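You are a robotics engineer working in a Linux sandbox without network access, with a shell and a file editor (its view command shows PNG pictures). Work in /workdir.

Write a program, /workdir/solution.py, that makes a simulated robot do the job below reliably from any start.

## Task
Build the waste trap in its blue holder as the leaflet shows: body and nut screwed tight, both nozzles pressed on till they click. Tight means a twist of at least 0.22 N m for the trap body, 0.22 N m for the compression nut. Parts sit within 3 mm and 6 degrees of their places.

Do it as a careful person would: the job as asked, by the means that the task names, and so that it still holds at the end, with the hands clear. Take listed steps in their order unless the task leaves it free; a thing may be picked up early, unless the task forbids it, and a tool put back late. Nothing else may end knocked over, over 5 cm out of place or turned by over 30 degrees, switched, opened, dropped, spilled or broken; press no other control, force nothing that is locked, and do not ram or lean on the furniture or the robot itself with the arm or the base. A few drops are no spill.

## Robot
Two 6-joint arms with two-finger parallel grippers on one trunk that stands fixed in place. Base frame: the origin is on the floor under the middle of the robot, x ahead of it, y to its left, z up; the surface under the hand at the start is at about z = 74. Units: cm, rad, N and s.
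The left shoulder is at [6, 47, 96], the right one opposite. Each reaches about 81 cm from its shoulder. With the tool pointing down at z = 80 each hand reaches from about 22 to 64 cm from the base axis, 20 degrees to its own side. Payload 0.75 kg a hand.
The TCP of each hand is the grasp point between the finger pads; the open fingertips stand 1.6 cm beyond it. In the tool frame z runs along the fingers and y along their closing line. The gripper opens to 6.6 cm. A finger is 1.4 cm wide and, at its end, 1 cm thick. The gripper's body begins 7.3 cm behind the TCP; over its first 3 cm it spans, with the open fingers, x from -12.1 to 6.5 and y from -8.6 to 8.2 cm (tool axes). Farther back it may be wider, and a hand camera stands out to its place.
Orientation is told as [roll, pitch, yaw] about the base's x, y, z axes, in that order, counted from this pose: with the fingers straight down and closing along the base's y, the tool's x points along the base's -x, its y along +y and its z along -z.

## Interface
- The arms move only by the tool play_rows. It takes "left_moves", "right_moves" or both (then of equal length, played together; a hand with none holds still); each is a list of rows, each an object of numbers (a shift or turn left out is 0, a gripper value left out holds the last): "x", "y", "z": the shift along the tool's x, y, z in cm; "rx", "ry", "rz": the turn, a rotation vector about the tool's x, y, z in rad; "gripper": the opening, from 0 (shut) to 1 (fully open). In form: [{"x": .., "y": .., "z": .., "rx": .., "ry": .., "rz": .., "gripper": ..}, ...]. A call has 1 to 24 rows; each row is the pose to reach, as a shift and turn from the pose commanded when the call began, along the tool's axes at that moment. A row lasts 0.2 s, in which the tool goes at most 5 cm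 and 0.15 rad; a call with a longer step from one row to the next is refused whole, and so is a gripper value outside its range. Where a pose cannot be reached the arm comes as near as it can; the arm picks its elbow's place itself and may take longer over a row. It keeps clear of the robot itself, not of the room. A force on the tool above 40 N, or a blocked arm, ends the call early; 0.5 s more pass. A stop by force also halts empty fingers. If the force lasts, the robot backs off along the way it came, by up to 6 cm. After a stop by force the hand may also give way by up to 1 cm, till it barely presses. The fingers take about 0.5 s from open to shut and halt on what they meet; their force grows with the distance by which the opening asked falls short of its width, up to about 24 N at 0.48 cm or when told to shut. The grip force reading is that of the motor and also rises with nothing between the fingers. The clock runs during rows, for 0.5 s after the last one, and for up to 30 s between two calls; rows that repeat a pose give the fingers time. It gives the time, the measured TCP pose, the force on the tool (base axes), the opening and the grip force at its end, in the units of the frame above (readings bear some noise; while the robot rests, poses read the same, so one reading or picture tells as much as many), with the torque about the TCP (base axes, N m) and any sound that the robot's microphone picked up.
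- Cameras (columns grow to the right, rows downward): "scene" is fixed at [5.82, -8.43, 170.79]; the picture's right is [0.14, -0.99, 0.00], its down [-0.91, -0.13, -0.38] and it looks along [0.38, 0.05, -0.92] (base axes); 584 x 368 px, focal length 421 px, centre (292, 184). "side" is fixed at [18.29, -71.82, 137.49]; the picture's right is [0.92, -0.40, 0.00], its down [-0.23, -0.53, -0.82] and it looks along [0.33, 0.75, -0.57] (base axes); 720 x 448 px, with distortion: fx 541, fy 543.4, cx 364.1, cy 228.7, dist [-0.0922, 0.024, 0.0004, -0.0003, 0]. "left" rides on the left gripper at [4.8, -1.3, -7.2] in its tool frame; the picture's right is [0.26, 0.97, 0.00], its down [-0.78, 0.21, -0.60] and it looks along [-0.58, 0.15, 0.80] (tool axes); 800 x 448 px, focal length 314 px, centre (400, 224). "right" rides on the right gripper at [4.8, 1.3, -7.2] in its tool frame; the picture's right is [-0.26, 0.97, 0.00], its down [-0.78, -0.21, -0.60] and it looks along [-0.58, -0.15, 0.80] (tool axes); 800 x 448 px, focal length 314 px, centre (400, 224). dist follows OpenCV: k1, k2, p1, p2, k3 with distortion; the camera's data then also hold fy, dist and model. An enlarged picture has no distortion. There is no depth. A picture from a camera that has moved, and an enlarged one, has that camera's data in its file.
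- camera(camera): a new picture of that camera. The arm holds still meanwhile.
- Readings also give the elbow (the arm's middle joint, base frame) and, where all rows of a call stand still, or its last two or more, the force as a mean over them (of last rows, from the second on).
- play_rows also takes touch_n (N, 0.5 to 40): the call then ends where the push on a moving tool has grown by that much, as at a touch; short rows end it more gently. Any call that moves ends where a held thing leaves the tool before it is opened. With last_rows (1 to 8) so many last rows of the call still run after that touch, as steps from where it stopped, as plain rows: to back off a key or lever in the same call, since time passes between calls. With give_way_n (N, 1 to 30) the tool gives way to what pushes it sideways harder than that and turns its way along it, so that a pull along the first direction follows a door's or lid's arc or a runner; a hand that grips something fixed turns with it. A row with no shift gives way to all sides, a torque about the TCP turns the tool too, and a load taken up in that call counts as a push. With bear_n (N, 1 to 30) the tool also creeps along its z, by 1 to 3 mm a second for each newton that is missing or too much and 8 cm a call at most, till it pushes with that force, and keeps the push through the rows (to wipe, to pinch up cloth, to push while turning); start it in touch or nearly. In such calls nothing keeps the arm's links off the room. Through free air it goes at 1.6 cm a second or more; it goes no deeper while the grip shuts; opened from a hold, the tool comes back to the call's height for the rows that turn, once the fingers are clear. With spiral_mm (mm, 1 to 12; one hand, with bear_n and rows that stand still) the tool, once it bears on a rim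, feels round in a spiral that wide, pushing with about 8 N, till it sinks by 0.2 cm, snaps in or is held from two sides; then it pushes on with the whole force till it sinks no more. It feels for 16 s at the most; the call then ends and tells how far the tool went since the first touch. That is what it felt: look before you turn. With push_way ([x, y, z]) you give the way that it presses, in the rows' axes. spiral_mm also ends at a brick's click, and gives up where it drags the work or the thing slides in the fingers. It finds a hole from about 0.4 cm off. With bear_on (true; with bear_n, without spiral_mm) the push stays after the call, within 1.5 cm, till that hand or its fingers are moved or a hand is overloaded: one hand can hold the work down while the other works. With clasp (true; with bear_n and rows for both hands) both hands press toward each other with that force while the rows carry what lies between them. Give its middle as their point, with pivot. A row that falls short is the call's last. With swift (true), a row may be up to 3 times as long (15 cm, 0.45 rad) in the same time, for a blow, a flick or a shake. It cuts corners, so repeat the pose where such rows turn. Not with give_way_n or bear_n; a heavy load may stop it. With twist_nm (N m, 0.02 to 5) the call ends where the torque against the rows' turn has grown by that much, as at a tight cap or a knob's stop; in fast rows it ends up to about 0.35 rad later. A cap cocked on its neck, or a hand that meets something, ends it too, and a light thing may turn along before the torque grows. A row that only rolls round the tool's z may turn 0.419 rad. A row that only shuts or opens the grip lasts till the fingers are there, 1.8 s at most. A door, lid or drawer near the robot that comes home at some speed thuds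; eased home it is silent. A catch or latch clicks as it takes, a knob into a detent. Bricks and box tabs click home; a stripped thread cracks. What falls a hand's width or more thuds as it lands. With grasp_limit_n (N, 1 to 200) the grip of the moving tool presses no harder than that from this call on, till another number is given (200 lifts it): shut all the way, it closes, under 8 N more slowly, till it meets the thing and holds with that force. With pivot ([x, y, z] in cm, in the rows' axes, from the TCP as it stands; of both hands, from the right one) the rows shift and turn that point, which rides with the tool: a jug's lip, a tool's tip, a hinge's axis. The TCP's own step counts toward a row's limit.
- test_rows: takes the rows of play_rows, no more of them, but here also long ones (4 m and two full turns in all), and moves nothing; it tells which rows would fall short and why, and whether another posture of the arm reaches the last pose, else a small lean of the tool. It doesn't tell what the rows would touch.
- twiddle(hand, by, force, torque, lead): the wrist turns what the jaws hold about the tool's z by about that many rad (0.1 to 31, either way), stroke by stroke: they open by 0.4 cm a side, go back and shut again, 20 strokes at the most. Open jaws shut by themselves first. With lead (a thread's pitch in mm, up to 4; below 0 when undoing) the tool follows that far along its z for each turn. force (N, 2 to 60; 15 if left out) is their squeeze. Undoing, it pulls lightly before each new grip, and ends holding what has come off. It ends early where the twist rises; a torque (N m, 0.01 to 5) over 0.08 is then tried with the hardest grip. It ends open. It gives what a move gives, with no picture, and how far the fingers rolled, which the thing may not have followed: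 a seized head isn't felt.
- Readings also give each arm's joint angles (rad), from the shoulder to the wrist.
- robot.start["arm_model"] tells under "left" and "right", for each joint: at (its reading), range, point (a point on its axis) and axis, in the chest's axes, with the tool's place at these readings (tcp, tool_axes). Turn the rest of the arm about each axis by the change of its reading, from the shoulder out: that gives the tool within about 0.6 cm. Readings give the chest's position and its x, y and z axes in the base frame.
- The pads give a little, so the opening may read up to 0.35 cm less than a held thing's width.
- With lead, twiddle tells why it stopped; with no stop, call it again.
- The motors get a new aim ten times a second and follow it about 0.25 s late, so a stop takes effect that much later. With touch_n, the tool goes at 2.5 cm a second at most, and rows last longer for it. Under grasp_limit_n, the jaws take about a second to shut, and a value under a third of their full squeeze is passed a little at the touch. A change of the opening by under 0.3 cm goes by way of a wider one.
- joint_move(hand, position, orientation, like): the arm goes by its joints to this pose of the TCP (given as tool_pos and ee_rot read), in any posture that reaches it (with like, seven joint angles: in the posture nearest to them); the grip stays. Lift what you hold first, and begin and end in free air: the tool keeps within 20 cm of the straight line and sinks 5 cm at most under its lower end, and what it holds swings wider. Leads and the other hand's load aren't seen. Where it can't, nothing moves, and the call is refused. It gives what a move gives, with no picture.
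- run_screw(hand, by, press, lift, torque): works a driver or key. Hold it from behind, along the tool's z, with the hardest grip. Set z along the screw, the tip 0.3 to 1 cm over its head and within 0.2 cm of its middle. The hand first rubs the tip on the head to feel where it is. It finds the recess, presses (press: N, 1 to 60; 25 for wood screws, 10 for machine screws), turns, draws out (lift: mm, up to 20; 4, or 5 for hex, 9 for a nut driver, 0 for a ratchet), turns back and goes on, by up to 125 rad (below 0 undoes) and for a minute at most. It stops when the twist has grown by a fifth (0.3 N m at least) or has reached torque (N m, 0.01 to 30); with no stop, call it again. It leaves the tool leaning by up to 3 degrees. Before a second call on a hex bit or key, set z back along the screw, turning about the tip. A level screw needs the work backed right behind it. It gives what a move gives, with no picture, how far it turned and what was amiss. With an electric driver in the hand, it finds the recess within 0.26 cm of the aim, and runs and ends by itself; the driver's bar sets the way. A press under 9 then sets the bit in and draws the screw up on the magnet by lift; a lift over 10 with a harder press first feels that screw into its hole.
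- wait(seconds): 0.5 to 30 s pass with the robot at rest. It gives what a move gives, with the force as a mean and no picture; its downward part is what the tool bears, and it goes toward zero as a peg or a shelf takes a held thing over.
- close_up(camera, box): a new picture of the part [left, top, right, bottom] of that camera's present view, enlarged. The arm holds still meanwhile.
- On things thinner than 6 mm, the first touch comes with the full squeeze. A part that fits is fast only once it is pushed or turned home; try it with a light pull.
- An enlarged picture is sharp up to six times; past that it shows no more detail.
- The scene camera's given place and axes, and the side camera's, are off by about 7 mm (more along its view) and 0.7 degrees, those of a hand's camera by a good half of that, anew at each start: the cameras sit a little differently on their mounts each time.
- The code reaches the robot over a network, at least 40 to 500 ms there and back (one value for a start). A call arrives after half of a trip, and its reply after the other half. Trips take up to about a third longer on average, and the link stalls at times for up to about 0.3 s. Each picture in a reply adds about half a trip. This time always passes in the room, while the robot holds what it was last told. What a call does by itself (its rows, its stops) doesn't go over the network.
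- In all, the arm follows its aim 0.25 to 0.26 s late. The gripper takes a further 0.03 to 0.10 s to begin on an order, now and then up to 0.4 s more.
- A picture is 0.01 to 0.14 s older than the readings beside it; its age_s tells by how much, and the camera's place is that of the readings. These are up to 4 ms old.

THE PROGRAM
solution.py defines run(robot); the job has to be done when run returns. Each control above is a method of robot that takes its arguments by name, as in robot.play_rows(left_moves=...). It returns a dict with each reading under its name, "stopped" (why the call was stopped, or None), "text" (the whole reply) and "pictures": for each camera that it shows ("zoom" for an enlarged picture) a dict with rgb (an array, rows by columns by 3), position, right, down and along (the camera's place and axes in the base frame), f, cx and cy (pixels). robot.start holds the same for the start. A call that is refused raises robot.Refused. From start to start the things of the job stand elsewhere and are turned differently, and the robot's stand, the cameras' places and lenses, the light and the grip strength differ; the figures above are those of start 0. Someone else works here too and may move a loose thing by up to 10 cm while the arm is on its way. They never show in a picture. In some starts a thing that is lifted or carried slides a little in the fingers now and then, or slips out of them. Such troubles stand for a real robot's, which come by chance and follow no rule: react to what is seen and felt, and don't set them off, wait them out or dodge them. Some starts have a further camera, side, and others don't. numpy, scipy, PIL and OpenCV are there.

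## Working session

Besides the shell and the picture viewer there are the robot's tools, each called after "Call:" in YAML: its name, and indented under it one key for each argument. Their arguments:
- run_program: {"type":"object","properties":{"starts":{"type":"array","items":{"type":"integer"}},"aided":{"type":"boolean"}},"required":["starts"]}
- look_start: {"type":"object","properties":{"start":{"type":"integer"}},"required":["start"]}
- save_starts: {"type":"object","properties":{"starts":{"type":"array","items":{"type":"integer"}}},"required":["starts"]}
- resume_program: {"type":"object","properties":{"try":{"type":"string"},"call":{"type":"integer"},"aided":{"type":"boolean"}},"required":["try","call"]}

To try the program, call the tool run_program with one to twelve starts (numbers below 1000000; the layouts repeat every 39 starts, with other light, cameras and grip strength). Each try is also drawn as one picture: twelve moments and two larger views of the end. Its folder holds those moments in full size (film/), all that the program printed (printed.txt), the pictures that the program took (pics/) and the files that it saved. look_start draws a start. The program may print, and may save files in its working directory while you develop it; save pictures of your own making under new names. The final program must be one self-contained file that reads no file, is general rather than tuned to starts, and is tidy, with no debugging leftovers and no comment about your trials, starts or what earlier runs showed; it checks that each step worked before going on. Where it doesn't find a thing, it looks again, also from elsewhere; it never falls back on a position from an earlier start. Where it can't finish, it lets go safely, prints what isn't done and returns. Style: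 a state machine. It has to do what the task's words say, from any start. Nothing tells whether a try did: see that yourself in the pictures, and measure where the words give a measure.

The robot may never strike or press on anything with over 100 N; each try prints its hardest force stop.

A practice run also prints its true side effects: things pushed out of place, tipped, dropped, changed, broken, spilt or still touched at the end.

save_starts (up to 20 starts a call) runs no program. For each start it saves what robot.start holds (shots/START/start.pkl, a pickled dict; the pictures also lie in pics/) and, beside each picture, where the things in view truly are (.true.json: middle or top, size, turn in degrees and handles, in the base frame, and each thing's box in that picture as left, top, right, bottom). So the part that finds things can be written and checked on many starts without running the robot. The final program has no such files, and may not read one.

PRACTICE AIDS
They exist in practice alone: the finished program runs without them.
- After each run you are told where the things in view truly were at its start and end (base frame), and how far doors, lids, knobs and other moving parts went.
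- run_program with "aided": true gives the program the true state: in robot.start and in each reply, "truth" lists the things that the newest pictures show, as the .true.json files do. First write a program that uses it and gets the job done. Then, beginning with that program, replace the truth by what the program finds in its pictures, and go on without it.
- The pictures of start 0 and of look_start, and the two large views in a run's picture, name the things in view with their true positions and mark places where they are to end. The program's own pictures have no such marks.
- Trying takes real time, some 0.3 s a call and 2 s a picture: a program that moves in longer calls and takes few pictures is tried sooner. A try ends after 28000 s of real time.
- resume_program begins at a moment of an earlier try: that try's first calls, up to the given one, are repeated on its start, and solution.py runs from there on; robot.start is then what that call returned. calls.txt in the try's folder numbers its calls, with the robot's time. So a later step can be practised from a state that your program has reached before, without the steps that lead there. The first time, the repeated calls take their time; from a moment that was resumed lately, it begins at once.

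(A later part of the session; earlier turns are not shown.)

```bash
cd /workdir/dev; cat p4_shapes.py p5_find.py devhook.py mk.sh
```

```text
# ---------------------------------------------------------------- the things of the job, z = 0 at the foot

def turned(paint, *profile, at=None):
    return Lathe(profile, paint, at)


def holder_shape():
    wall = [(3.92, 1.2), (3.92, 2.82), (2.8, 2.82), (2.61, 2.65), (2.61, 1.2)]
    sides = [Block([(*hexagon(r)[j], z) for r, z in wall for j in (k - 1, k)], SLATE) for k in range(6)]
    screws = [turned(STEEL, (0, 1.1), (0.3, 1.1), (0.3, 1.42), (0, 1.42), at=pose((x, y, 0)))
              for x in (-4, 4) for y in (-5, 5)]
    return Solid(box(-4.98, 4.98, -5.97, 5.97, 0, 1.2, SLATE), *sides, *screws)


def leaflet_shape():
    """A sheet that leans back from its foot; only its lower edges stand out against the table."""
    sheet = [[(0.525 * z + back, y, z) for back in (0, 0.3) for z in heights for y in (-21, 21)]
             for heights in ((0.1, 10), (10, 26.3))]
    return Solid(Block(sheet[0], WHITE, [(0, 1), (0, 2), (1, 3)]), Block(sheet[1], WHITE, []))


def body_shape():
    shell = turned(WHITE, (2.9, 0), (2.9, 5.77), (2.2, 5.77), (2.2, 7.8), (1.89, 7.8), (1.64, 7.35),
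                   (1.64, 5.5), (2.5, 5.5), (2.5, 0))
    outlet = turned(WHITE, (0, 2.51), (1.6, 2.51), (1.6, 4.52), (1.95, 4.52), (1.95, 6), (1.33, 6), (1.33, 3),
                    (0, 3), at=pose((0, 0, 3.48), rot_y(np.pi / 2)))
    return Solid(shell, outlet)


def pipe_shape():
    tube = turned(WHITE, (1.28, 0), (1.6, 0), (1.6, 10.03), (2.1, 10.03), (2.1, 11.5), (1.28, 11.5))
    sockets = [turned(WHITE, (0, 6.4), (1.255, 6.4), (1.255, 9.5), (0.86, 9.5), (0.86, 8), (0, 8),
                      at=pose((side * 4.8, 0, 0))) for side in (-1, 1)]
    arms = [turned(WHITE, (0, 1.36), (0.91, 1.36), (0.91, 3.9), (0, 3.9),
                   at=pose((0, 0, 7), rot_y(side * np.pi / 2))) for side in (-1, 1)]
    return Solid(tube, *sockets, *arms)


def finger_shape(side):
    """One finger in the tool frame, with y counted from its pad."""
    mirror = [1, side, 1]
    blade = [(0.87, -0.04, 1.6), (0.87, 0.16, 1.6), (-0.11, -0.04, 1.6), (-0.11, 0.16, 1.6),
             (1.78, 0.4, -3), (1.78, 2.18, -3), (-2.11, 0.51, -4), (-2.11, 2.2, -4)]
    root = [(1.8, 0.5, -3), (1.8, 2.3, -3), (-2.3, 0.6, -4), (-2.3, 2.3, -4),
            (-3.4, 0.8, -7.3), (-3.4, 2.4, -7.3), (2.2, 0.7, -7.3), (2.2, 2.4, -7.3)]
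    knuckle = [(2 + 1.25 * np.cos(t), y, 1.25 * np.sin(t) - 5.6) for t in np.arange(10) * np.pi / 5
               for y in (0.55, 2.35)]
    return Solid(Block(np.multiply(blade, mirror), BLACK, [(1, 5), (0, 2), (2, 6)]),
                 Block(np.multiply(root, mirror), BLACK, []), Block(np.multiply(knuckle, mirror), BLACK, []))


FINGERS = {side: finger_shape(side) for side in (1, -1)}

SHAPES = {
    "holder": holder_shape(),
    "mat": Solid(box(-12, 22, -25, 25, -1, -0.5, MAT, [])),
    "board": Solid(box(-3.6, 3.6, -19, 19, 0, 0.78, SAGE), box(-3.4, 3.4, 14.15, 15.9, 0.78, 1.58, SAGE),
                   turned(SAGE, (0, 0.78), (1.21, 0.78), (1.21, 2.85), (0, 2.85), at=pose((0, -12.5, 0)))),
    "leaflet": leaflet_shape(),
    "bottom": Solid(turned(WHITE, (0, 2.02), (2.82, 2.02), (2.82, 4.06), (2.44, 4.06), (2.44, 5.6), (2.11, 5.6),
                           (2.11, 2.48), (0, 2.48)), prism(hexagon(2.44), 0, 2.02, WHITE)),
    "catcher": Solid(turned(BLUE, (0, 0), (1.85, 0), (1.97, 0.15), (1.97, 2.28), (1.73, 2.28), (1.73, 0.2),
                            (0.355, 0.2), (0.355, 3.78), (0.65, 3.78), (0.65, 5), (0, 5))),
    "seal": Solid(turned(BLACK, (2.57, 0), (2.825, 0), (2.88, 0.055), (2.88, 0.445), (2.825, 0.5), (2.57, 0.5),
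                         (2.515, 0.445), (2.515, 0.055))),
    "body": body_shape(),
    "cone": Solid(turned(RED, (1.65, 0), (1.72, 0), (1.87, 0.45), (2.145, 0.45), (2.145, 0.9), (1.68, 0.9))),
    "nut": Solid(turned(GREY, (2.3, 0), (2.64, 0), (2.64, 2.2), (1.78, 2.2), (1.64, 2.05), (1.64, 1.9),
                        (2.3, 1.9))),
    "pipe": pipe_shape(),
    "valve": Solid(turned(YELLOW, (0, 0), (0.69, 0), (0.8, 0.12), (0.8, 1.47), (0.6, 1.47), (0.6, 2.68),
                          (0.48, 2.8), (0, 2.8))),
    "nozzle": Solid(turned(GREY, (1.3, 0), (1.62, 0), (1.62, 1.3), (1.02, 1.3), (1.05, 3.8), (0.9, 4.4),
                           (0.68, 4.4), (0.68, 1), (1.3, 1))),
    "washer": Solid(turned(GREEN, (0.95, 0), (1.2, 0), (1.2, 0.73), (1.99, 0.73), (1.99, 1.2), (0.95, 1.2))),
}


# ---------------------------------------------------------------- finding things in pictures

# The turn after which a thing looks the same again; round things have none.
PERIOD = {"holder": np.pi, "board": 2 * np.pi, "leaflet": 2 * np.pi, "bottom": np.pi / 3, "body": 2 * np.pi,
          "pipe": np.pi}
FURNITURE = ("holder", "board", "leaflet")
RINGS = ("seal", "cone", "washer")


class Thing(Frame):
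    """One thing of the job: loose on the table, riding in a hand, or built in."""

    def __init__(self, name, T, parents=()):
        self.name, self.link = name, Link(T)
        super().__init__(*parents, self.link, solid=SHAPES[name])
        self.paint, self.built = self.solid.pieces[0].paint, False

    def hang(self, parents):
        """Makes the thing ride with other links from now on, where it is."""
        self.link = Link(inverse(Frame(*parents).T) @ self.T)
        self.links = (*parents, self.link)

    @property
    def middle(self):
        return carry(self.T, self.solid.middle)

    def loosen(self, frame, deviations):
        """Sets how far a fit may shift and turn the thing, along and about the axes of that frame."""
        carried = adjoint(inverse(self.T) @ frame) * deviations
        carried[5] *= 1.0 if self.name in PERIOD else 0.02
        self.link.believe(carried @ carried.T)

    def doubt(self, across, height, tilt, turn):
        """Loosens the thing about the point on which it rests."""
        T = self.T
        if lean(T) > 0.1:
            height, tilt = max(height, min(across / 3, 0.3)), max(tilt, turn)
        foot = np.r_[carry(T, self.solid.middle * UP)[:2], carry(T, self.solid.corners)[:, 2].min()]
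        self.loosen(pose(foot), [across, across, height, tilt, tilt, turn])

    def trust(self):
        """Leaves a fit little freedom with a loose thing, less with a built one, and none with the rest."""
        if self.built:
            self.doubt(0.03, 0.01, 0.003, 0.01)
        elif self.name == "holder" or len(self.links) > 1:
            self.link.believe(None)
        else:
            self.doubt(0.1, 0.01, 0.002, 0.01)


def attitudes(name):
    """The orientations in which a thing may rest, each with a handicap for being unusual."""
    if name in FURNITURE:
        turns = np.arange(-0.24, 0.25, 0.06)
        return [(rot_z(a + b), 0.03 * b) for a in turns for b in ((0, np.pi) if name == "board" else (0,))]
    upright = [rot_z(a) for a in np.arange(0, PERIOD.get(name, 0.1), np.pi / 12)]
    tilts = [] if name in RINGS else [0.9, np.pi / 2] if name == "pipe" else [np.pi / 2]
    sides = (0, np.pi) if name == "body" else (0,)
    fallen = [rot_z(a) @ rot_x(tilt) @ rot_z(side) for tilt in tilts for side in sides
              for a in np.arange(20) * np.pi / 10]
    inverted = [] if name in ("seal", "catcher") else [R @ rot_x(np.pi) for R in upright]
    return [(R, 0.0) for R in upright] + [(R, 0.08) for R in fallen] + [(R, 0.15) for R in inverted]


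def support_height(points, room):
    """The height of the table, or of the board or holder on it, under each point."""
    heights = np.full(len(points), TABLE)
    for thing in room:
        if thing.name in ("holder", "board"):
            local = carry(inverse(thing.T), points)
            for piece in thing.solid.pieces:
                low, high = piece.corners.min(axis=0), piece.corners.max(axis=0)
                over = ((local[:, :2] > low[:2]) & (local[:, :2] < high[:2])).all(axis=1)
                heights[over] = np.maximum(heights[over], TABLE + high[2])
    return heights


def dropped(name, T, room=()):
    """The pose T moved up or down till the thing rests on what is under it."""
    points = carry(T, SHAPES[name].corners)
    return shifted(T, UP * (support_height(points, room) - points[:, 2]).max())


def cover(view, things):
    """The pixels that the things hide."""
    hidden = np.zeros(view.size[::-1], np.uint8)
    for thing in things:
        for piece in thing.solid.pieces:
            pixels = view.project(carry(thing.T, piece.corners)).clip(-1e4, 1e4)
            cv2.fillConvexPoly(hidden, cv2.convexHull(pixels.round().astype(np.int32)), 1)
    return hidden


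def spots(view, image, solid, low, high):
    """Places over a stretch of the table where the image shows a blot of the solid's size, best first."""
    blur = 0.35 * np.prod(np.ptp(solid.corners, axis=0)[:2]) ** 0.5
    step, margin = blur / 5, 3 * blur
    x, y = np.meshgrid(*(np.arange(a - margin, b + margin, step) for a, b in zip(low, high)))
    grid = np.stack([x, y, np.full(x.shape, TABLE + solid.middle[2])], axis=-1)
    pixels = view.project(grid)
    seen = lookup(image, pixels)[..., 0] * view.holds(pixels, 0)
    blot = cv2.GaussianBlur(seen, (0, 0), 5) - 0.7 * cv2.GaussianBlur(seen, (0, 0), 12)
    peak = (blot == ndimage.maximum_filter(blot, 11)) & (blot > 0.02)
    peak &= ((grid[..., :2] > low) & (grid[..., :2] < high)).all(axis=-1)
    return grid[peak][np.argsort(-blot[peak])]


def grain(image, floor):
    """The direction of an image's edges as a doubled angle, of full length where they are clear."""
    dx, dy = (cv2.Sobel(np.float32(image), -1, *way, scale=0.25).reshape(*image.shape[:2], -1)
              for way in ((1, 0), (0, 1)))
    power = (dx * dx + dy * dy).sum(axis=2) + floor ** 2
    return (dx * dx - dy * dy).sum(axis=2) / power, 2 * (dx * dy).sum(axis=2) / power


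def matches(view, image, name, spot):
    """Scores the thing's silhouette in each attitude near a spot: (score, handicap, pose), best first."""
    solid, eye = SHAPES[name], view.camera.T[:3, 3]
    step = np.clip(solid.radius / 20, 0.1, 0.5)
    half, slack = int(solid.radius / step) + 4, int(0.7 * solid.radius / step) + 2
    grid = np.mgrid[-half - slack:half + slack + 1, -half - slack:half + slack + 1].transpose(1, 2, 0)
    grid = spot + step * grid @ swing(UP, spot - eye).T[:2]
    pixels = view.project(grid)
    seen, edges = lookup(image, pixels)[..., 0] * view.holds(pixels, 0), grain(lookup(view.rgb, pixels), 25)
    rays, found = unit(grid[slack:-slack, slack:-slack] - eye).reshape(-1, 3), []
    for R, handicap in attitudes(name):
        T = pose(spot - R @ solid.middle, R)
        inside = np.uint8(cast([(solid, T)], eye, rays)[3] == 0).reshape(2 * half + 1, -1)
        around, rim = cv2.dilate(inside, np.ones((7, 7), np.uint8)) - inside, grain(inside, 0.3)
        kernels = [inside / inside.sum() - around / around.sum(), *(rim / np.hypot(*rim).sum())]
        score = sum(cv2.matchTemplate(layer, np.float32(kernel), cv2.TM_CCORR)
                    for layer, kernel in zip([seen, *edges], kernels)) / 2
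        row, column = np.unravel_index(score.argmax(), score.shape)
        ray = grid[row + half, column + half] - eye
        place = eye + ray * (carry(dropped(name, T), solid.middle)[2] - eye[2]) / ray[2]
        found.append((score.max() - handicap, handicap, pose(place - R @ solid.middle, R)))
    return sorted(found, key=lambda match: -match[0])


def agreement(view, thing, room):
    """From 0 to 1: how much of the thing's outline the view bears out."""
    if not len(outline := Outline(view, thing, room, 4.0)):
        return 0.0
    outline.search(3)
    return outline.misfit(2.5)[1].sum() / (len(outline) + 3)


def hexagon_turn(view, bottom, room):
    """By how much the trap bottom must be turned for the edges of its shaded hexagon to lie on those seen."""
    start, turns, scores = bottom.link.T, np.radians(np.arange(-30, 30, 2)), []
    for turn in turns:
        bottom.link.T = start @ pose(R=rot_z(turn))
        outline = Outline(view, bottom, room, 2.0)
        low = np.flatnonzero(outline.points[:, 2] < 1.9)
        if len(low) < 10:
            break
        line = outline.pixels[low, None] + np.arange(-2, 2.1, 0.5)[:, None] * outline.across[low, None]
        light = lookup(view.shade, line)[..., 0]
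        scores.append(np.sqrt(np.abs(light[:, 4:] - light[:, :-4]).max(axis=1)).mean())
    bottom.link.T = start
    return turns[np.argmax(scores)] if len(scores) == len(turns) else 0.0


def seat(view, name, T, room):
    """A thing fitted to the view from a rough pose, resting on what lies under it."""
    ray = carry(T, SHAPES[name].middle) - view.camera.T[:3, 3]
    if name not in FURNITURE:
        T = shifted(T, ray * (dropped(name, T, room)[2, 3] - T[2, 3]) / ray[2])
    thing = Thing(name, T)
    thing.doubt(2.0, *((0.01, 0.001) if name in FURNITURE else (0.2, 0.02)), 0.15)
    widest = max(0.12 * thing.solid.radius * view.f / np.linalg.norm(ray), 5)
    fit([view], [thing], room + [thing], np.geomspace(widest, 2, 3 if widest < 8 else 5), [thing.link])
    return thing


def find(view, name, low, high, room, places=6):
    """The likeliest thing of that name over a stretch of the table, and its merit from 0 to 1."""
    solid, best = SHAPES[name], (0.0, None)
    paint = solid.pieces[0].paint
    image = view.map(paint) * (1 - cover(view, [thing for thing in room if thing.paint == paint]))
    middle = np.array([*np.add(low, high) / 2, TABLE + solid.middle[2]])
    for spot in [middle] if name in ("board", "leaflet") else spots(view, image, solid, low, high)[:places]:
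        tried = []
        for score, handicap, T in matches(view, image, name, spot):
            if len(tried) == 3 or score < max(best[0] - 0.2, 0.1):
                break
            if not any(T[:3, 2] @ R[:, 2] > 0.8 and (name != "board" or T[:3, 0] @ R[:, 0] > 0) for R in tried):
                tried.append(T[:3, :3])
                thing = seat(view, name, T, room)
                merit = (score + agreement(view, thing, room + [thing]) - handicap) / 2
                best = max(best, (merit, thing), key=lambda result: result[0])
        if best[0] > 0.62:
            break
    return best


def mosaic(whole, tiles):
    """A picture enlarged, with sharp tiles laid into it at its own brightness."""
    zoom = round(tiles[0]["f"] / whole["f"])
    rgb = cv2.resize(np.float32(whole["rgb"]), None, fx=zoom, fy=zoom, interpolation=cv2.INTER_LINEAR)
    joined = dict(whole, rgb=rgb, **{key: zoom * whole[key] for key in ("f", "cx", "cy")})
    for tile in tiles:
        k = joined["f"] / tile["f"]
        onto = np.array([[k, 0, joined["cx"] - 0.5 - k * (tile["cx"] - 0.5)],
                         [0, k, joined["cy"] - 0.5 - k * (tile["cy"] - 0.5)]])
        laid = cv2.warpAffine(np.float32(tile["rgb"]), onto, rgb.shape[1::-1], borderValue=(-1e6,) * 3)
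        there = laid[..., 0] >= 0
        rgb[there] = laid[there] * np.median((rgb[there] + 1) / (laid[there] + 1))
    return joined


def mat_gains(picture, camera, points, hiders=()):
    """The gains that give the brown mat its usual colour in a picture, from points that mostly lie on it."""
    view = View(picture, camera)
    pixels = view.project(points)
    hidden = cv2.dilate(cover(view, hiders), np.ones((15, 15), np.uint8))
    colours = lookup(view.rgb, pixels[view.holds(pixels) & (lookup(hidden, pixels)[:, 0] == 0)])
    shade = shades(colours) / [0.15, 0.015, 0.01]
    alike = (((shade[:, None] - shade) ** 2).sum(axis=2) < 1) & (colours.mean(axis=1) > 55)
    return MAT_COLOUR / colours[alike[alike.sum(axis=1).argmax()]].mean(axis=0)


def spread_points(low, high, gap):
    return np.array([(x, y, TABLE) for x in np.arange(low[0], high[0], gap)
                     for y in np.arange(low[1], high[1], gap)])




# ================================================================ DEV ONLY
import pickle, time, os, sys, traceback
NAME={'trap bottom':'bottom','crumb catcher':'catcher','large seal':'seal','cone washer':'cone','inlet pipe':'pipe','check valve':'valve','inlet washer':'washer','trap body':'body','compression nut':'nut','hose nozzle':'nozzle','parts board':'board'}
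np.set_printoptions(precision=2,suppress=True,linewidth=200)
JOB=[None]
class Proxy:
    def __init__(s,robot): s.robot=robot; s.n=0; s.start=robot.start; s.Refused=robot.Refused; s.truth=robot.start.get('truth'); s.t=0
    def __getstate__(s): return dict(n=s.n,start=dict(s.start,pictures={k:dict(p,rgb=np.zeros(p['rgb'].shape[:2]+(0,))) for k,p in s.start['pictures'].items()}),truth=None,t=s.t)
    def __getattr__(s,k):
        if k.startswith('__') or k=='robot': raise AttributeError(k)
        def call(**kw):
            r=getattr(s.robot,k)(**kw); s.n+=1; s.t=r.get('time',s.t)
            if r.get('truth'): s.truth=r['truth']
            if k not in('camera','close_up'):
                lines=[l for l in r['text'].split('\n') if not l.startswith(('left','right','chest','time','stopped','stops so far'))]
                if lines or r['stopped']: log(f'   ! [{s.n}] {(r["stopped"] or "").split("; the commanded")[0]} | '+' '.join(lines)[:300])
            return r
        return call
def log(*a):
    with open('log.txt','a') as f: __builtins__['print'](*a,file=f) if isinstance(__builtins__,dict) else __builtins__.print(*a,file=f)
def print(*a): log('>>',*a); sys.stdout.write(' '.join(map(str,a))+'\n')
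def draw(view,room,tag,spacing=5.0):
    im=np.clip(view.rgb[:,:,::-1],0,255).astype(np.uint8).copy()
    for t in room:
        o=Outline(view,t,room,spacing)
        for p in o.pixels:
            q=p.round().astype(int); im[q[1],q[0]]=(0,255,255) if hasattr(t,'name') else (255,0,255)
    cv2.imwrite(f'v_{tag}.jpg',im,[cv2.IMWRITE_JPEG_QUALITY,90])
def tw(x): return f'{x[:3]} {np.degrees(x[3:]).round(1)}'
def wrapped(cls,name):
    def deco(f):
        old=getattr(cls,name); g=lambda self,*a,**k: f(old,self,*a,**k); g.__name__=name; setattr(cls,name,g)
    return deco
@wrapped(Room,'look')
def _(old,self,arm,*a):
    f0,l0=arm.faults.copy(),arm.local_fault.copy(); before={t:t.link.T for t in self.things}
    view=old(self,arm,*a); d=twist(inverse(arm.model(arm.q,f0)@untwist(l0))@arm.tool.T)
    draw(view,self.in_sight(),f'{self.robot.n:03d}')
    mv={t:twist(inverse(before[t])@t.link.T) for t in self.things}
    log(f'  . look {self.robot.n} {arm.side[0]} {tw(d)}', ' '.join(f'{t.name}{tw(m)}' for t,m in mv.items() if np.linalg.norm(m[:3])>.12 or np.linalg.norm(m[3:5])>.02))
    return view
@wrapped(Room,'pin')
def _(old,self,view,t):
    T=t.T; a=agreement(view,t,self.in_sight()); m=old(self,view,t)
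    if m!=a: draw(view,self.in_sight(),f'{self.robot.n:03d}')
    log(f'  {"." if m==a and m>.3 else "?"} pin {t.name} {a:.2f}'+(f' -> {m:.2f} moved {t.T[:3,3]-T[:3,3]} lean {np.degrees(lean(T)):.0f}->{np.degrees(lean(t.T)):.0f}' if m!=a else ''))
    return m
@wrapped(Room,'search')
def _(old,self,view,name,*a):
    t=old(self,view,name,*a)
    if t is None or JOB[0].arm is not None or lean(t.T)>.2: log(f'  search {name}:',t and f'{t.middle} lean {np.degrees(lean(t.T)):.0f}')
    return t
@wrapped(Room,'revise')
def _(old,self,view):
    old(self,view); draw(view,self.things,f'{self.robot.n:03d}',4)
def where():
    j=JOB[0]; T=j.seating(); a=j.arm
    return f'{T[:3,3]} lean {np.degrees(lean(T)):.1f} yaw {np.degrees(heading(j.part.T)):.0f} F {a.force.round()} op {a.opening}'
def truth():
    j=JOB[0]
    if j.robot.truth: log('  . truth',' '.join(f"{NAME[u['name']]} {np.round(np.array(u['centre'][:2])-j.room.holder.T[:2,3],1)} {u['foot_top_z'][0]} t{u['tilt']} y{u['yaw']:.0f};" for u in j.robot.truth if u['name'] in NAME and np.linalg.norm(u['centre'][:2]-j.room.holder.T[:2,3])<6 and u['centre'][2]>76))
@wrapped(Arm,'play')
def _(old,self,path,*a,**k):
    r=old(self,path,*a,**k)
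    if k.get('touching') and len(path)>1 and JOB[0].steps: log('  . touch',where())
    return r
@wrapped(Job,'grip')
def _(old,self,w):
    miss=self.arm.miss(self.part.T@self.way.hold.T,PINCH)
    try: old(self,w)
    finally: log(f'  . grip {self.arm.opening} of {w}',miss)
@wrapped(Job,'wind')
def _(old,self,angle,rate):
    q=self.arm.q[5]; r=old(self,angle,rate); log(f'  . wind {angle:.2f} got {abs(self.arm.q[5]-q):.2f} M {self.arm.torque:.2f}',where()); return r
@wrapped(Job,'tighten')
def _(old,self):
    q=self.arm.q[5]; r=old(self); log(f'  tighten {r} by {abs(self.arm.q[5]-q):.3f} M {self.arm.torque:.2f}',where()); return r
def state(name):
    @wrapped(Job,name)
    def _(old,self):
        log(f'{name} [{self.robot.n}] t={self.robot.t:.0f}', self.step.name if self.steps else '')
        if name in('choose','screw') and self.setbacks==0: save(self,name)
        t0=time.process_time(); step=self.steps and self.step; r=old(self)
        if name=='choose' and r==self.fetch:
            w=self.way; log(f'  plan {w.arm.side} score {w.score:.2f} pitch {np.degrees(np.arccos(-w.hold.T[2,2])):.0f} detour {w.detour} from {w.thing.middle} lean {np.degrees(lean(w.thing.T)):.0f} to {w.goal[:3,3]} cpu {time.process_time()-t0:.1f}')
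        if name=='check':
            T=self.part.link.T; log(f'  seated {step.name} {T[:3,3]-[step.aside,0,0]} lean {np.degrees(lean(T)):.1f} yaw {np.degrees(heading(self.part.T)):.0f} (seat {step.seat})'); truth()
        if name in('hover','insert','press'): log('  . after',where())
        return r
for _n in 'survey search choose fetch set_down hover insert press release check screw recover finish give_up'.split(): state(_n)
class Saver(pickle.Pickler):
    def persistent_id(s,o):
        if isinstance(o,type) and globals().get(o.__name__) is o and o.__module__==__name__: return ('g',o.__name__)
        if isinstance(o,Solid):
            for k,v in list(SHAPES.items())+list(FINGERS.items()):
                if v is o: return ('s',k)
        if isinstance(o,Step):
            for k,v in enumerate(STEPS):
                if v is o: return ('t',k)
        if isinstance(o,View): return ('n',0)
class Loader(pickle.Unpickler):
    def persistent_load(s,p): return {'g':lambda k:globals()[k],'s':lambda k:{**SHAPES,**FINGERS}[k],'t':lambda k:STEPS[k],'n':lambda k:None}[p[0]](p[1])
def save(job,tag):
    for a in job.arms: a.reply={k:v for k,v in a.reply.items() if k!='pictures'}
    with open(f'ck_{job.robot.n:03d}_{tag}.pkl','wb') as f: Saver(f).dump(job)
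def run(robot):
    try:
        if RESUME:
            job=Loader(open(RESUME,'rb')).load(); job.robot.robot=robot; job.robot.Refused=robot.Refused; first=RESUME.rsplit('_',1)[1][:-4]
        else: job,first=Job(Proxy(robot)),'survey'
        JOB[0]=job; job.run(getattr(job,first))
    except Exception: log(traceback.format_exc())
RESUME=None
#!/bin/bash
# mk.sh final | mk.sh [checkpoint]
cd /workdir/dev; cat p[0-9a-z]_*.py > lib.py
if [ "$1" = final ]; then cp lib.py ../solution.py; else cat lib.py devhook.py > ../solution.py; [ -n "$1" ] && echo "RESUME='$1'" >> ../solution.py; fi
python3 -c "import ast;ast.parse(open('/workdir/solution.py').read())"
```

```bash
cd /workdir/dev; cat p1_solid.py p2_fit.py
```

```text
# ---------------------------------------------------------------- shapes

(NOTHING, MAT, SLATE, SAGE, WHITE, GREY, YELLOW, RED, GREEN, BLUE, BLACK, STEEL) = range(12)


class Lathe:
    """A piece turned about its z axis. The profile runs outward along the foot, up, and in again."""

    def __init__(self, profile, paint, at=None):
        self.paint, self.at = paint, np.eye(4) if at is None else at
        profile = np.array(profile, float)
        self.a, self.b = profile, np.roll(profile, -1, axis=0)
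        run = self.b - self.a
        self.normal = unit(np.stack([run[:, 1], -run[:, 0]], axis=1))
        self.real = np.maximum(self.a[:, 0], self.b[:, 0]) > 1e-6
        ring = [[np.cos(t), np.sin(t)] for t in np.arange(12) * np.pi / 6]
        self.corners = carry(self.at, [[r * c, r * s, z] for r, z in profile for c, s in ring])

    def cast(self, eye, rays):
        """Distance to the first hit of each ray, and the surface normal there."""
        o, d = carry(inverse(self.at), eye), rays @ self.at[:3, :3]
        a, b, n = self.a[self.real], self.b[self.real], self.normal[self.real]
        flat = np.abs(n[:, 0]) < 1e-6
        slope = -n[:, 1] / np.where(flat, 1, n[:, 0])
        r0, dr = a[:, 0] + slope * (o[2] - a[:, 1]), slope * d[:, 2:]
        dd, od = (d[:, :2] ** 2).sum(axis=1, keepdims=True), (d[:, :2] @ o[:2])[:, None]
        A, B, C = dd - dr * dr, od - r0 * dr, o[:2] @ o[:2] - r0 * r0
        with np.errstate(all="ignore"):
            t = (-B - np.sign(n[:, 0]) * np.sqrt(B * B - A * C)) / A
            t = np.where(flat, (a[:, 1] - o[2]) / d[:, 2:], t)
            r, z = np.sqrt(o[:2] @ o[:2] + 2 * od * t + dd * t * t), o[2] + t * d[:, 2:]
            run = b - a
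            share = ((r - a[:, 0]) * run[:, 0] + (z - a[:, 1]) * run[:, 1]) / (run ** 2).sum(axis=1)
            on = np.abs((r - a[:, 0]) * n[:, 0] + (z - a[:, 1]) * n[:, 1]) < 1e-3
            t = np.where(on & (share >= 0) & (share <= 1) & (t > 0), t, np.inf)
        k = t.argmin(axis=1)
        t = t[np.arange(len(k)), k]
        out = unit((o + np.where(np.isfinite(t), t, 0)[:, None] * d)[:, :2])
        return t, np.column_stack([out * n[k, :1], n[k, 1]]) @ self.at[:3, :3].T

    def distance(self, points):
        """How far points are from the piece, with its hollows filled."""
        local, outer = carry(inverse(self.at), points), self.normal[:, 0] > 0.05
        a, b = self.a[outer], self.b[outer]
        beside = np.hypot(local[:, :1], local[:, 1:2]) - np.maximum(a[:, 0], b[:, 0])
        beyond = np.maximum(a[:, 1] - local[:, 2:], local[:, 2:] - b[:, 1])
        inside = np.minimum(np.maximum(beside, beyond), 0)
        return (np.hypot(np.maximum(beside, 0), np.maximum(beyond, 0)) + inside).min(axis=1)

    def edges(self, eye, gap):
        """Points and tangents along the creases and outlines that may show from eye."""
        o = carry(inverse(self.at), eye)
        far, bearing = np.hypot(o[0], o[1]) + 1e-9, np.arctan2(o[1], o[0])
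        points, tangents = [], []
        for i, ((r, z), n, before) in enumerate(zip(self.a, self.normal, np.roll(self.normal, 1, axis=0))):
            if r > 1e-6:
                count = int(np.clip(2 * np.pi * r / gap, 10, 72))
                t = (np.arange(count) + 0.5) * 2 * np.pi / count
                outward = far * np.cos(t) - r
                front, front_before = (m[0] * outward + m[1] * (o[2] - z) > 0 for m in (n, before))
                t = bearing + t[(front | front_before) if n @ before < 0.6 else (front != front_before)]
                points.append(np.column_stack([r * np.cos(t), r * np.sin(t), np.full(len(t), z)]))
                tangents.append(np.column_stack([-np.sin(t), np.cos(t), 0 * t]))
            run = self.b[i] - self.a[i]
            count = int(min(np.hypot(*run) / gap + 0.5, 24))
            if n[0] > 0.05 and count and abs(c := (r - n[1] * (o[2] - z) / n[0]) / far) < 1:
                rz = self.a[i] + np.outer((np.arange(count) + 0.5) / count, run)
                for t in (bearing + np.arccos(c), bearing - np.arccos(c)):
                    spin = np.array([[np.cos(t), np.sin(t), 0], [0, 0, 1]])
                    points.append(rz @ spin)
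                    tangents.append(np.tile(unit(run @ spin), (count, 1)))
        return carry(self.at, np.vstack(points)), np.vstack(tangents) @ self.at[:3, :3].T


class Block:
    """A convex piece with flat faces. With lines, only these pairs of corners count as its edges."""

    def __init__(self, corners, paint, lines=None):
        self.paint, self.corners = paint, np.array(corners, float)
        hull = ConvexHull(self.corners)
        planes = hull.equations
        self.planes = planes[np.unique(planes.round(5) + 0.0, axis=0, return_index=True)[1]]
        if lines is None:
            lines = sorted({tuple(sorted(set(hull.simplices[i]) & set(hull.simplices[j])))
                            for i, near in enumerate(hull.neighbors) for j in near
                            if planes[i, :3] @ planes[j, :3] < 0.995})
        self.lines = [self.corners[list(ends)] for ends in lines]

    def cast(self, eye, rays):
        toward, height = rays @ self.planes[:, :3].T, self.planes[:, :3] @ eye + self.planes[:, 3]
        with np.errstate(all="ignore"):
            t = -height / toward
        enter = np.where(toward < 0, t, -np.inf)
        first, last = enter.max(axis=1), np.where(toward >= 0, t, np.inf).min(axis=1)
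        return np.where((first <= last) & (first > 0), first, np.inf), self.planes[enter.argmax(axis=1), :3]

    def distance(self, points):
        return (points @ self.planes[:, :3].T + self.planes[:, 3]).max(axis=1)

    def edges(self, eye, gap):
        points, tangents = [np.zeros((0, 3))], [np.zeros((0, 3))]
        for a, b in self.lines:
            count = int(min(np.linalg.norm(b - a) / gap + 0.4, 40))
            points.append(a + np.outer((np.arange(count) + 0.5) / max(count, 1), b - a))
            tangents.append(np.tile(unit(b - a), (count, 1)))
        return np.vstack(points), np.vstack(tangents)


def prism(outline, low, high, paint, lines=None):
    return Block([[x, y, z] for z in (low, high) for x, y in outline], paint, lines)


def box(x0, x1, y0, y1, low, high, paint, lines=None):
    return prism([(x0, y0), (x1, y0), (x1, y1), (x0, y1)], low, high, paint, lines)


def hexagon(radius):
    return [(radius * np.cos(t), radius * np.sin(t)) for t in np.arange(6) * np.pi / 3]


class Solid:
    """A rigid thing made of pieces."""

    def __init__(self, *pieces):
        self.pieces = pieces
        self.corners = np.vstack([piece.corners for piece in pieces])
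        self.balls = []
        for piece in pieces:
            middle = (piece.corners.min(axis=0) + piece.corners.max(axis=0)) / 2
            self.balls.append((middle, 1.05 * np.linalg.norm(piece.corners - middle, axis=1).max()))
        self.middle = (self.corners.min(axis=0) + self.corners.max(axis=0)) / 2
        self.radius = np.linalg.norm(self.corners - self.middle, axis=1).max()

    def edges(self, eye, gap):
        points, tangents = zip(*(piece.edges(eye, gap) for piece in self.pieces))
        return np.vstack(points), np.vstack(tangents)


def cast(placed, eye, rays):
    """What unit rays from eye meet among (solid, pose) pairs: distance, normal, paint and index."""
    n = len(rays)
    depth, normal, paint, index = np.full(n, np.inf), np.zeros((n, 3)), np.zeros(n, int), np.full(n, -1)
    for k, (solid, T) in enumerate(placed):
        o, d = carry(inverse(T), eye), rays @ T[:3, :3]
        for piece, (middle, radius) in zip(solid.pieces, solid.balls):
            to = middle - o
            outside = to @ to - radius ** 2
            near = np.flatnonzero(d @ to > (np.sqrt(outside) if outside > 0 else -np.inf))
            if len(near):
                t, facing = piece.cast(o, d[near])
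                first = t < depth[near]
                near = near[first]
                depth[near], normal[near] = t[first], facing[first] @ T[:3, :3].T
                paint[near], index[near] = piece.paint, k
    return depth, normal, paint, index


# ---------------------------------------------------------------- fitting shapes to pictures

class Link:
    """A pose relative to a parent, with the belief that a fit starts from. No spread means it is fixed."""

    def __init__(self, T, spread=None):
        self.T, self.fitted_spread = T.copy(), None
        self.believe(spread)

    def believe(self, spread):
        """Takes six standard deviations in the link's own axes, or their covariance."""
        self.mean = self.T.copy()
        self.spread = np.diag(np.square(spread)) if np.ndim(spread) == 1 else spread

    def drift(self):
        return twist(inverse(self.mean) @ self.T)


class Frame:
    """A chain of links from the base frame. With a solid, it is a thing in the room."""

    def __init__(self, *links, solid=None):
        self.links, self.solid = links, solid

    @property
    def T(self):
        T = np.eye(4)
        for link in self.links:
            T = T @ link.T
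        return T


# For each paint: the range of its log brightness, its two tints, and how far these scatter.
PAINTS = {
    MAT: (4.2, 4.8, 0.103, -0.006, 0.015),
    SLATE: (3.7, 4.7, -0.083, -0.003, 0.02),
    SAGE: (4.4, 5.1, 0.005, 0.028, 0.01),
    WHITE: (4.75, 5.6, 0.038, 0.002, 0.014),
    GREY: (4.1, 4.95, 0.007, -0.002, 0.013),
    YELLOW: (4.3, 5.2, 0.36, 0.073, 0.045),
    RED: (3.8, 4.8, 0.36, -0.14, 0.05),
    GREEN: (3.7, 4.7, -0.083, 0.225, 0.05),
    BLUE: (3.4, 4.8, -0.31, -0.05, 0.06),
    BLACK: (2.0, 4.0, 0.03, 0.003, 0.025),
    STEEL: (4.7, 5.7, 0.01, 0.0, 0.03),
}
MAT_COLOUR = np.array([112.0, 94.0, 80.0])
USUAL_LIGHT = {MAT: 4.62, SLATE: 4.35, SAGE: 4.9, WHITE: 5.08}


def shades(rgb):
    """Log brightness and two tints of colours."""
    r, g, b = np.moveaxis(rgb, -1, 0)
    total = r + g + b + 24
    return np.stack([np.log(total / 3), (r - b) / total, (g - (r + b) / 2) / total], axis=-1)


def likeness(shade, paint):
    """From 0 to 1: how well shades suit a paint."""
    low, high, a, b, scatter = PAINTS[paint]
    off = ((np.maximum(low - shade[..., 0], 0) + np.maximum(shade[..., 0] - high, 0)) / 0.15) ** 2
    off = off + ((shade[..., 1] - a) ** 2 + 2 * (shade[..., 2] - b) ** 2) / scatter ** 2
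    return 1 / (1 + (off / 5) ** 2)


class View:
    """A picture and the frame of its camera. The gains undo that camera's brightness and colour cast."""

    def __init__(self, picture, camera, gains=(1, 1, 1)):
        self.camera, self.f = camera, picture["f"]
        self.centre = np.array([picture["cx"], picture["cy"]]) - 0.5
        self.rgb = cv2.GaussianBlur(picture["rgb"] * np.float32(gains), (0, 0), 0.6)
        self.size = np.array(self.rgb.shape[1::-1])
        self.shade, self.maps = shades(self.rgb), {}

    def expose(self, room):
        """Brings the picture to the brightness that the paints of the known things usually have."""
        pixels = np.mgrid[8:self.size[0]:20, 8:self.size[1]:20].reshape(2, -1).T
        paint = cast([(thing.solid, thing.T) for thing in room], self.camera.T[:3, 3], self.rays(pixels))[2]
        light = lookup(self.shade, pixels)[:, 0]
        lack = np.concatenate([np.zeros(9)] + [usual - light[paint == known] for known, usual in USUAL_LIGHT.items()])
        self.rgb = self.rgb * np.float32(np.exp(np.clip(np.median(lack), -0.5, 0.5)))
        self.shade, self.maps = shades(self.rgb), {}

    def map(self, paint, blur=0):
        """Where the picture has that paint."""
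        if (paint, blur) not in self.maps:
            self.maps[paint, blur] = (cv2.GaussianBlur(self.map(paint), (0, 0), blur) if blur
                                      else likeness(self.shade, paint).astype(np.float32))
        return self.maps[paint, blur]

    def project(self, points):
        local = carry(inverse(self.camera.T), points)
        return self.centre + self.f * local[..., :2] / np.maximum(local[..., 2:], 1e-3)

    def rays(self, pixels):
        local = np.column_stack([(pixels - self.centre) / self.f, np.ones(len(pixels))])
        return unit(local) @ self.camera.T[:3, :3].T

    def holds(self, pixels, margin=3):
        return ((pixels > margin) & (pixels < self.size - 1 - margin)).all(axis=-1)


def camera_pose(picture):
    axes = np.column_stack([picture[k] for k in ("right", "down", "along")])
    return pose(picture["position"], Rotation.from_matrix(axes).as_matrix())


def lookup(image, pixels):
    """The image's values at any array of pixels, with the channels last."""
    count = pixels.size // 2
    flat = np.zeros((count // 256 + 1, 256, 2), np.float32)
    flat.reshape(-1, 2)[:count] = pixels.reshape(-1, 2)
    found = cv2.remap(image, flat, None, cv2.INTER_LINEAR, borderMode=cv2.BORDER_REPLICATE)
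    found = found.reshape(flat.size // 2, -1)
    return found[:count].reshape(*pixels.shape[:-1], found.shape[1])


class Outline:
    """Points on the edges of one thing that a view should show, and where it does show them."""

    def __init__(self, view, thing, room, spacing=7.0):
        self.view, self.thing = view, thing
        T, eye = thing.T, view.camera.T[:3, 3]
        self.eye = carry(inverse(T), eye)
        self.gap = spacing * np.linalg.norm(self.eye - thing.solid.middle) / view.f
        points, tangents = thing.solid.edges(self.eye, self.gap)
        pixels = view.project(carry(T, points))
        self.kept = np.flatnonzero(view.holds(pixels))
        self.points, self.pixels = points[self.kept], pixels[self.kept]
        if not len(self.kept):
            return
        along = unit(view.project(carry(T, self.points + 0.01 * tangents[self.kept])) - self.pixels)
        self.across = np.column_stack([-along[:, 1], along[:, 0]])
        sides = np.vstack([self.pixels + s * self.across for s in (0, -1.0, 1.0)])
        depth, normal, paint, index = (a.reshape(3, len(along), *a.shape[1:]) for a in
                                       cast([(t.solid, t.T) for t in room], eye, view.rays(sides)))
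        own = np.linalg.norm(carry(T, self.points) - eye, axis=1)
        depth = np.minimum(depth, 1e4)
        mine = index[1:] == room.index(thing)
        shows = (depth[0] > own - 0.15) & mine.any(axis=0) & (mine | (depth[1:] > own - 0.3)).all(axis=0)
        step = ((paint[1] != paint[2]) | (np.abs(depth[1] - depth[2]) > 0.4 + 6 * own / view.f)
                | ((normal[1] * normal[2]).sum(axis=1) < 0.6))
        good = shows & step
        self.kept, self.points, self.pixels = self.kept[good], self.points[good], self.pixels[good]
        flip = (~mine[0] | (mine[1] & (depth[2] < depth[1])))[good, None]
        self.across = np.where(flip, -self.across[good], self.across[good])
        self.inside, self.outside = np.where(flip, paint[:0:-1, good].T, paint[1:, good].T).T

    def __len__(self):
        return len(self.kept)

    def search(self, reach):
        """Finds the likeliest edges within reach pixels across each point."""
        steps = np.arange(-reach - 3, reach + 3.01, 0.5)
        line = self.pixels[:, None] + steps[:, None] * self.across[:, None]
        along = self.across[:, None, ::-1] * [1, -1]
        colour = sum(lookup(self.view.rgb, line + s * along) for s in (-1.2, 0, 1.2)) / 3
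        change = colour[:, 2:] - colour[:, :-2]
        grey = change.mean(axis=2, keepdims=True)
        strength = np.sqrt(grey[..., 0] ** 2 + 3 * ((change - grey) ** 2).sum(axis=2))
        left, middle, right = strength[:, 4:-6], strength[:, 5:-5], strength[:, 6:-4]
        peak = (middle > left) & (middle >= right)
        offset = steps[6:-6] + 0.25 * (left - right) / np.minimum(left - 2 * middle + right, -1e-6) * peak
        score = peak * middle ** 2 / (middle ** 2 + 4.0 ** 2) * (middle / strength.max(axis=1, keepdims=True).clip(1e-3)) ** 0.5
        shade = shades(colour)
        for paint in set(self.inside):
            rows = self.inside == paint
            inner, outer = (likeness(shade[rows, k:k - 12], paint) for k in (1, 11))
            apart = (self.outside[rows] != paint)[:, None]
            score[rows] *= (0.05 + 0.95 * inner) * np.where(apart, 1 - 0.7 * outer, 0.05 + 0.65 * outer)
        score *= self.view.holds(line[:, 6:-6], 1)
        best = np.argsort(-score, axis=1)[:, :4]
        self.offsets, self.scores = np.take_along_axis(offset, best, 1), np.take_along_axis(score, best, 1)

    def misfit(self, tolerance):
        """Each point's distance from its best edge, and the weight that it deserves."""
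        moved = ((self.view.project(carry(self.thing.T, self.points)) - self.pixels) * self.across).sum(axis=1)
        miss = moved[:, None] - self.offsets
        weight = self.scores / (1 + (miss / tolerance) ** 2) ** 2
        best = np.arange(len(miss)), weight.argmax(axis=1)
        return miss[best], weight[best]

    def local(self):
        return carry(inverse(self.view.camera.T) @ self.thing.T, self.points)

    def pull(self):
        """How each point's pixel moves across its edge as the point moves before the camera."""
        local = self.local()
        slant = (self.across * local[:, :2]).sum(axis=1) / local[:, 2]
        return np.column_stack([self.across, -slant]) * (self.view.f / local[:, 2:])

    def motions(self):
        """For each loose link, how its six freedoms move each point before the camera."""
        local, found = self.local(), {}
        for frame, sign in ((self.thing, 1), (self.view.camera, -1)):
            T = inverse(self.view.camera.T)
            for link in frame.links:
                T = T @ link.T
                if link.spread is not None:
                    axes = np.broadcast_to(T[:3, :3].T, (len(local), 3, 3))
                    motion = np.concatenate([axes, np.cross(axes, (local - T[:3, 3])[:, None])], axis=1)
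                    found[link] = found.get(link, 0) + sign * motion
        return found

    def slopes(self):
        pull = self.pull()
        return {link: np.einsum("nij,nj->ni", motion, pull) for link, motion in self.motions().items()}


def loose_links(frames):
    return list(dict.fromkeys(link for frame in frames for link in frame.links if link.spread is not None))


def adjust(outlines, links, tolerance, noise=1.5):
    """One Gauss-Newton step of the links toward the edges found and toward their beliefs."""
    place = {link: slice(6 * i, 6 * i + 6) for i, link in enumerate(links)}
    H, g = np.zeros((6 * len(links),) * 2), np.zeros(6 * len(links))
    for link, at in place.items():
        H[at, at] = np.linalg.inv(link.spread)
        g[at] = H[at, at] @ link.drift()
    for outline in outlines:
        miss, weight = outline.misfit(tolerance)
        weight = weight / max(noise, tolerance) ** 2
        slopes = {link: slope for link, slope in outline.slopes().items() if link in place}
        for link, slope in slopes.items():
            g[place[link]] += slope.T @ (weight * miss)
            for other, other_slope in slopes.items():
                H[place[link], place[other]] += slope.T @ (weight[:, None] * other_slope)
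    covariance = np.linalg.inv(H)
    for link, at in place.items():
        link.T, link.fitted_spread = link.T @ untwist(-covariance[at] @ g), covariance[at, at]


def fit(views, things, room, reaches=(10, 5, 3), links=None):
    """Moves the loose links until the things' edges lie on those in the views."""
    if links is None:
        links = loose_links([view.camera for view in views] + list(things))
    for reach in reaches:
        outlines = [o for view in views for thing in things if len(o := Outline(view, thing, room))]
        for outline in outlines:
            outline.search(reach)
        for share in (0.7, 0.5, 0.35, 0.25):
            adjust(outlines, links, max(share * reach, 0.8))


def align(view, things, room, link, seed=0, blurs=(12, 8, 5, 3, 2), tries=400):
    """Searches one link's whole spread for the pose that puts the things' outlines on their paints."""
    dice, centre, scatter = np.random.default_rng(seed), np.zeros(6), link.spread
    for blur in blurs:
        steps = dice.multivariate_normal(centre, scatter, tries, method="eigh")
        steps[0], score = centre, np.zeros(tries)
        for thing in things:
            outline = Outline(view, thing, room, 9.0)
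            if not len(outline) or not (rim := outline.inside != outline.outside).any():
                continue
            local = outline.local()[rim] + np.einsum("ki,nij->knj", steps, outline.motions()[link][rim])
            pixels = view.centre + view.f * local[..., :2] / np.maximum(local[..., 2:], 0.5)
            for paint in set(outline.inside[rim]):
                rows = outline.inside[rim] == paint
                aside, image = (1 + 0.7 * blur) * outline.across[rim][rows], view.map(paint, blur)
                step = lookup(image, pixels[:, rows] - aside) - lookup(image, pixels[:, rows] + aside)
                score += step.sum(axis=(1, 2)) / np.sqrt(rim.sum() + 10)
        drift = link.drift() + steps
        best = steps[np.argsort(0.02 * (drift @ np.linalg.inv(link.spread) * drift).sum(axis=1) - score)[:tries // 16]]
        link.T = link.T @ untwist(best[:5].mean(axis=0))
        scatter = 1.5 * np.cov(best.T) + 0.1 * scatter
```

```bash
cd /workdir; grep -v '^  \. ' runs/022_start18/log.txt | cut -c1-220
```

```text
survey [0] t=0 bottom
choose [11] t=33 bottom
  plan left score -0.10 pitch 11 detour False from [30.13 28.64 76.8 ] lean 0 to [36.21  6.25 75.2 ] cpu 4.0
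fetch [14] t=49 bottom
hover [24] t=75 bottom
insert [33] t=96 bottom
release [35] t=102 bottom
check [39] t=109 bottom
  seated bottom [ 0.01 -0.02  1.2 ] lean 0.1 yaw 122 (seat 1.2)
choose [40] t=109 catcher
  plan left score -0.32 pitch 6 detour False from [39.83 30.97 76.48] lean 0 to [36.22  6.22 77.29] cpu 1.4
fetch [40] t=109 catcher
hover [50] t=130 catcher
insert [57] t=146 catcher
release [62] t=162 catcher
check [66] t=168 catcher
  seated catcher [-0.02  0.08  2.05] lean 0.2 yaw -31 (seat 2.1)
choose [67] t=168 seal
  plan left score -0.49 pitch 6 detour False from [53.35 21.23 75.78] lean 0 to [36.22  6.21 79.2 ] cpu 1.6
fetch [67] t=168 seal
hover [77] t=190 seal
insert [86] t=210 seal
release [91] t=226 seal
check [95] t=231 seal
  seated seal [ 0.02 -0.04  4.04] lean 0.1 yaw -31 (seat 4.0)
choose [96] t=231 body
  plan left score -0.00 pitch 0 detour False from [49.67 31.74 77.85] lean 0 to [36.24  6.2  80.47] cpu 1.1
fetch [96] t=231 body
hover [109] t=257 body
insert [117] t=276 body
release [118] t=280 body
check [122] t=285 body
  seated body [0.01 0.01 5.27] lean 0.3 yaw 105 (seat 4.5)
screw [123] t=285 body
  tighten True by 0.027 M 0.40 [-0.14  0.28  4.43] lean 0.7 yaw -35 F [-6.  6.  7.] op 4.35
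release [177] t=428 body
check [181] t=434 body
  ? pin body 0.33 -> 0.42 moved [-0.    0.01 -0.07] lean 0->0
  seated body [ 0.01 -0.01  4.47] lean 0.6 yaw -81 (seat 4.5)
choose [182] t=434 cone
  plan left score -0.50 pitch 6 detour False from [29.89 -7.73 74.45] lean 0 to [36.18  6.22 87.27] cpu 2.2
fetch [182] t=434 cone
hover [194] t=464 cone
insert [204] t=487 cone
release [206] t=493 cone
check [210] t=499 cone
  seated cone [0.07 0.07 7.45] lean 0.4 yaw 15 (seat 7.35)
choose [211] t=499 nut
  plan right score -0.60 pitch 29 detour False from [28.52  4.05 76.28] lean 0 to [36.24  6.2  87.17] cpu 1.9
fetch [211] t=499 nut
  ? pin nut 0.15 -> 0.23 moved [-0.99  0.24 -0.22] lean 0->7
choose [215] t=515 nut
  plan left score -0.56 pitch 29 detour False from [27.63  3.87 76.06] lean 7 to [36.26  6.21 87.17] cpu 1.9
fetch [215] t=515 nut
  ? pin nut 0.28 -> 0.47 moved [ 0.93 -0.07 -0.95] lean 5->0
choose [220] t=535 nut
  plan right score -0.90 pitch 40 detour False from [28.51  3.7  75.06] lean 0 to [36.25  6.22 87.17] cpu 1.5
fetch [220] t=535 nut
>> Setback: the fingers haven't got the nut as they should
recover [233] t=566 nut
search [236] t=573 nut
choose [243] t=581 nut
  plan right score -0.90 pitch 40 detour False from [28.53  3.68 75.07] lean 1 to [36.26  6.22 87.18] cpu 2.0
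fetch [243] t=581 nut
>> Setback: the fingers haven't got the nut as they should
recover [254] t=604 nut
search [257] t=610 nut
choose [264] t=618 nut
  plan right score -0.90 pitch 40 detour False from [28.5   3.68 75.08] lean 1 to [36.27  6.23 87.19] cpu 2.1
fetch [264] t=618 nut
>> Setback: the fingers haven't got the nut as they should
recover [275] t=641 nut
search [278] t=647 nut
choose [285] t=655 nut
  plan right score -0.90 pitch 40 detour False from [28.49  3.67 75.09] lean 1 to [36.28  6.22 87.2 ] cpu 2.0
fetch [285] t=655 nut
  ? pin nut 0.28
hover [298] t=686 nut
insert [305] t=704 nut
release [307] t=710 nut
check [311] t=716 nut
  seated nut [0.   0.01 7.29] lean 0.6 yaw 61 (seat 6.35)
screw [312] t=716 nut
   ! [348] stopped in row 16 (left hand): the torque grew by the amount asked | 
  tighten True by 0.091 M 0.40 [ 0.19 -0.13  6.4 ] lean 1.0 yaw -132 F [-2.  1. -0.] op 5.14
release [356] t=822 nut
check [360] t=828 nut
  seated nut [0.04 0.01 6.47] lean 0.3 yaw -133 (seat 6.35)
choose [361] t=828 pipe
  plan right score -0.35 pitch 20 detour False from [45.62 -3.59 79.72] lean 0 to [36.2   6.24 82.21] cpu 0.8
fetch [361] t=828 pipe
hover [375] t=864 pipe
insert [381] t=880 pipe
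release [394] t=918 pipe
check [398] t=926 pipe
  seated pipe [0.01 0.04 4.06] lean 0.5 yaw 91 (seat 2.5)
choose [399] t=926 valve
  plan left score -1.25 pitch 29 detour False from [ 34.24 -15.57  75.4 ] lean 0 to [36.17 11.09 91.78] cpu 5.0
fetch [399] t=926 valve
hover [410] t=958 valve
insert [419] t=980 valve
release [421] t=986 valve
check [425] t=992 valve
  seated valve [ 0.   -0.01  7.91] lean 0.1 yaw 17 (seat 8.0)
choose [426] t=992 valve
  plan right score -0.84 pitch 11 detour False from [ 46.27 -18.41  75.4 ] lean 0 to [36.51  1.43 91.75] cpu 1.4
fetch [426] t=992 valve
hover [435] t=1015 valve
insert [444] t=1035 valve
release [446] t=1042 valve
check [450] t=1047 valve
  seated valve [-0.03  0.02  7.97] lean 0.2 yaw 28 (seat 8.0)
choose [451] t=1047 nozzle
  plan left score -0.45 pitch 11 detour False from [45.49  7.2  76.2 ] lean 0 to [36.08 11.05 92.28] cpu 2.2
fetch [451] t=1047 nozzle
hover [462] t=1076 nozzle
insert [469] t=1096 nozzle
   ! [474]  | heard: snap
press [475] t=1116 nozzle
release [480] t=1128 nozzle
check [484] t=1134 nozzle
  seated nozzle [-0.02 -0.05  8.54] lean 0.8 yaw -77 (seat 8.5)
choose [485] t=1134 nozzle
  plan right score -0.10 pitch 11 detour False from [ 37.54 -10.24  76.2 ] lean 0 to [36.35  1.43 92.26] cpu 1.4
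fetch [485] t=1134 nozzle
hover [496] t=1161 nozzle
insert [503] t=1181 nozzle
   ! [508]  | heard: snap
press [508] t=1197 nozzle
release [513] t=1209 nozzle
check [517] t=1216 nozzle
  ? pin nozzle 0.13 -> 0.40 moved [0.44 0.12 0.19] lean 1->1
  seated nozzle [ 0.06 -0.52  8.63] lean 1.3 yaw 16 (seat 8.5)
choose [518] t=1216 washer
  plan left score -0.67 pitch 6 detour False from [33.69 19.2  74.6 ] lean 0 to [36.26  6.31 94.87] cpu 2.2
fetch [518] t=1216 washer
hover [529] t=1248 washer
insert [537] t=1273 washer
release [538] t=1276 washer
check [542] t=1282 washer
  seated washer [-0.03  0.   10.75] lean 0.1 yaw 74 (seat 10.77)
choose [543] t=1282 
finish [543] t=1282 
>> The trap is built.
```

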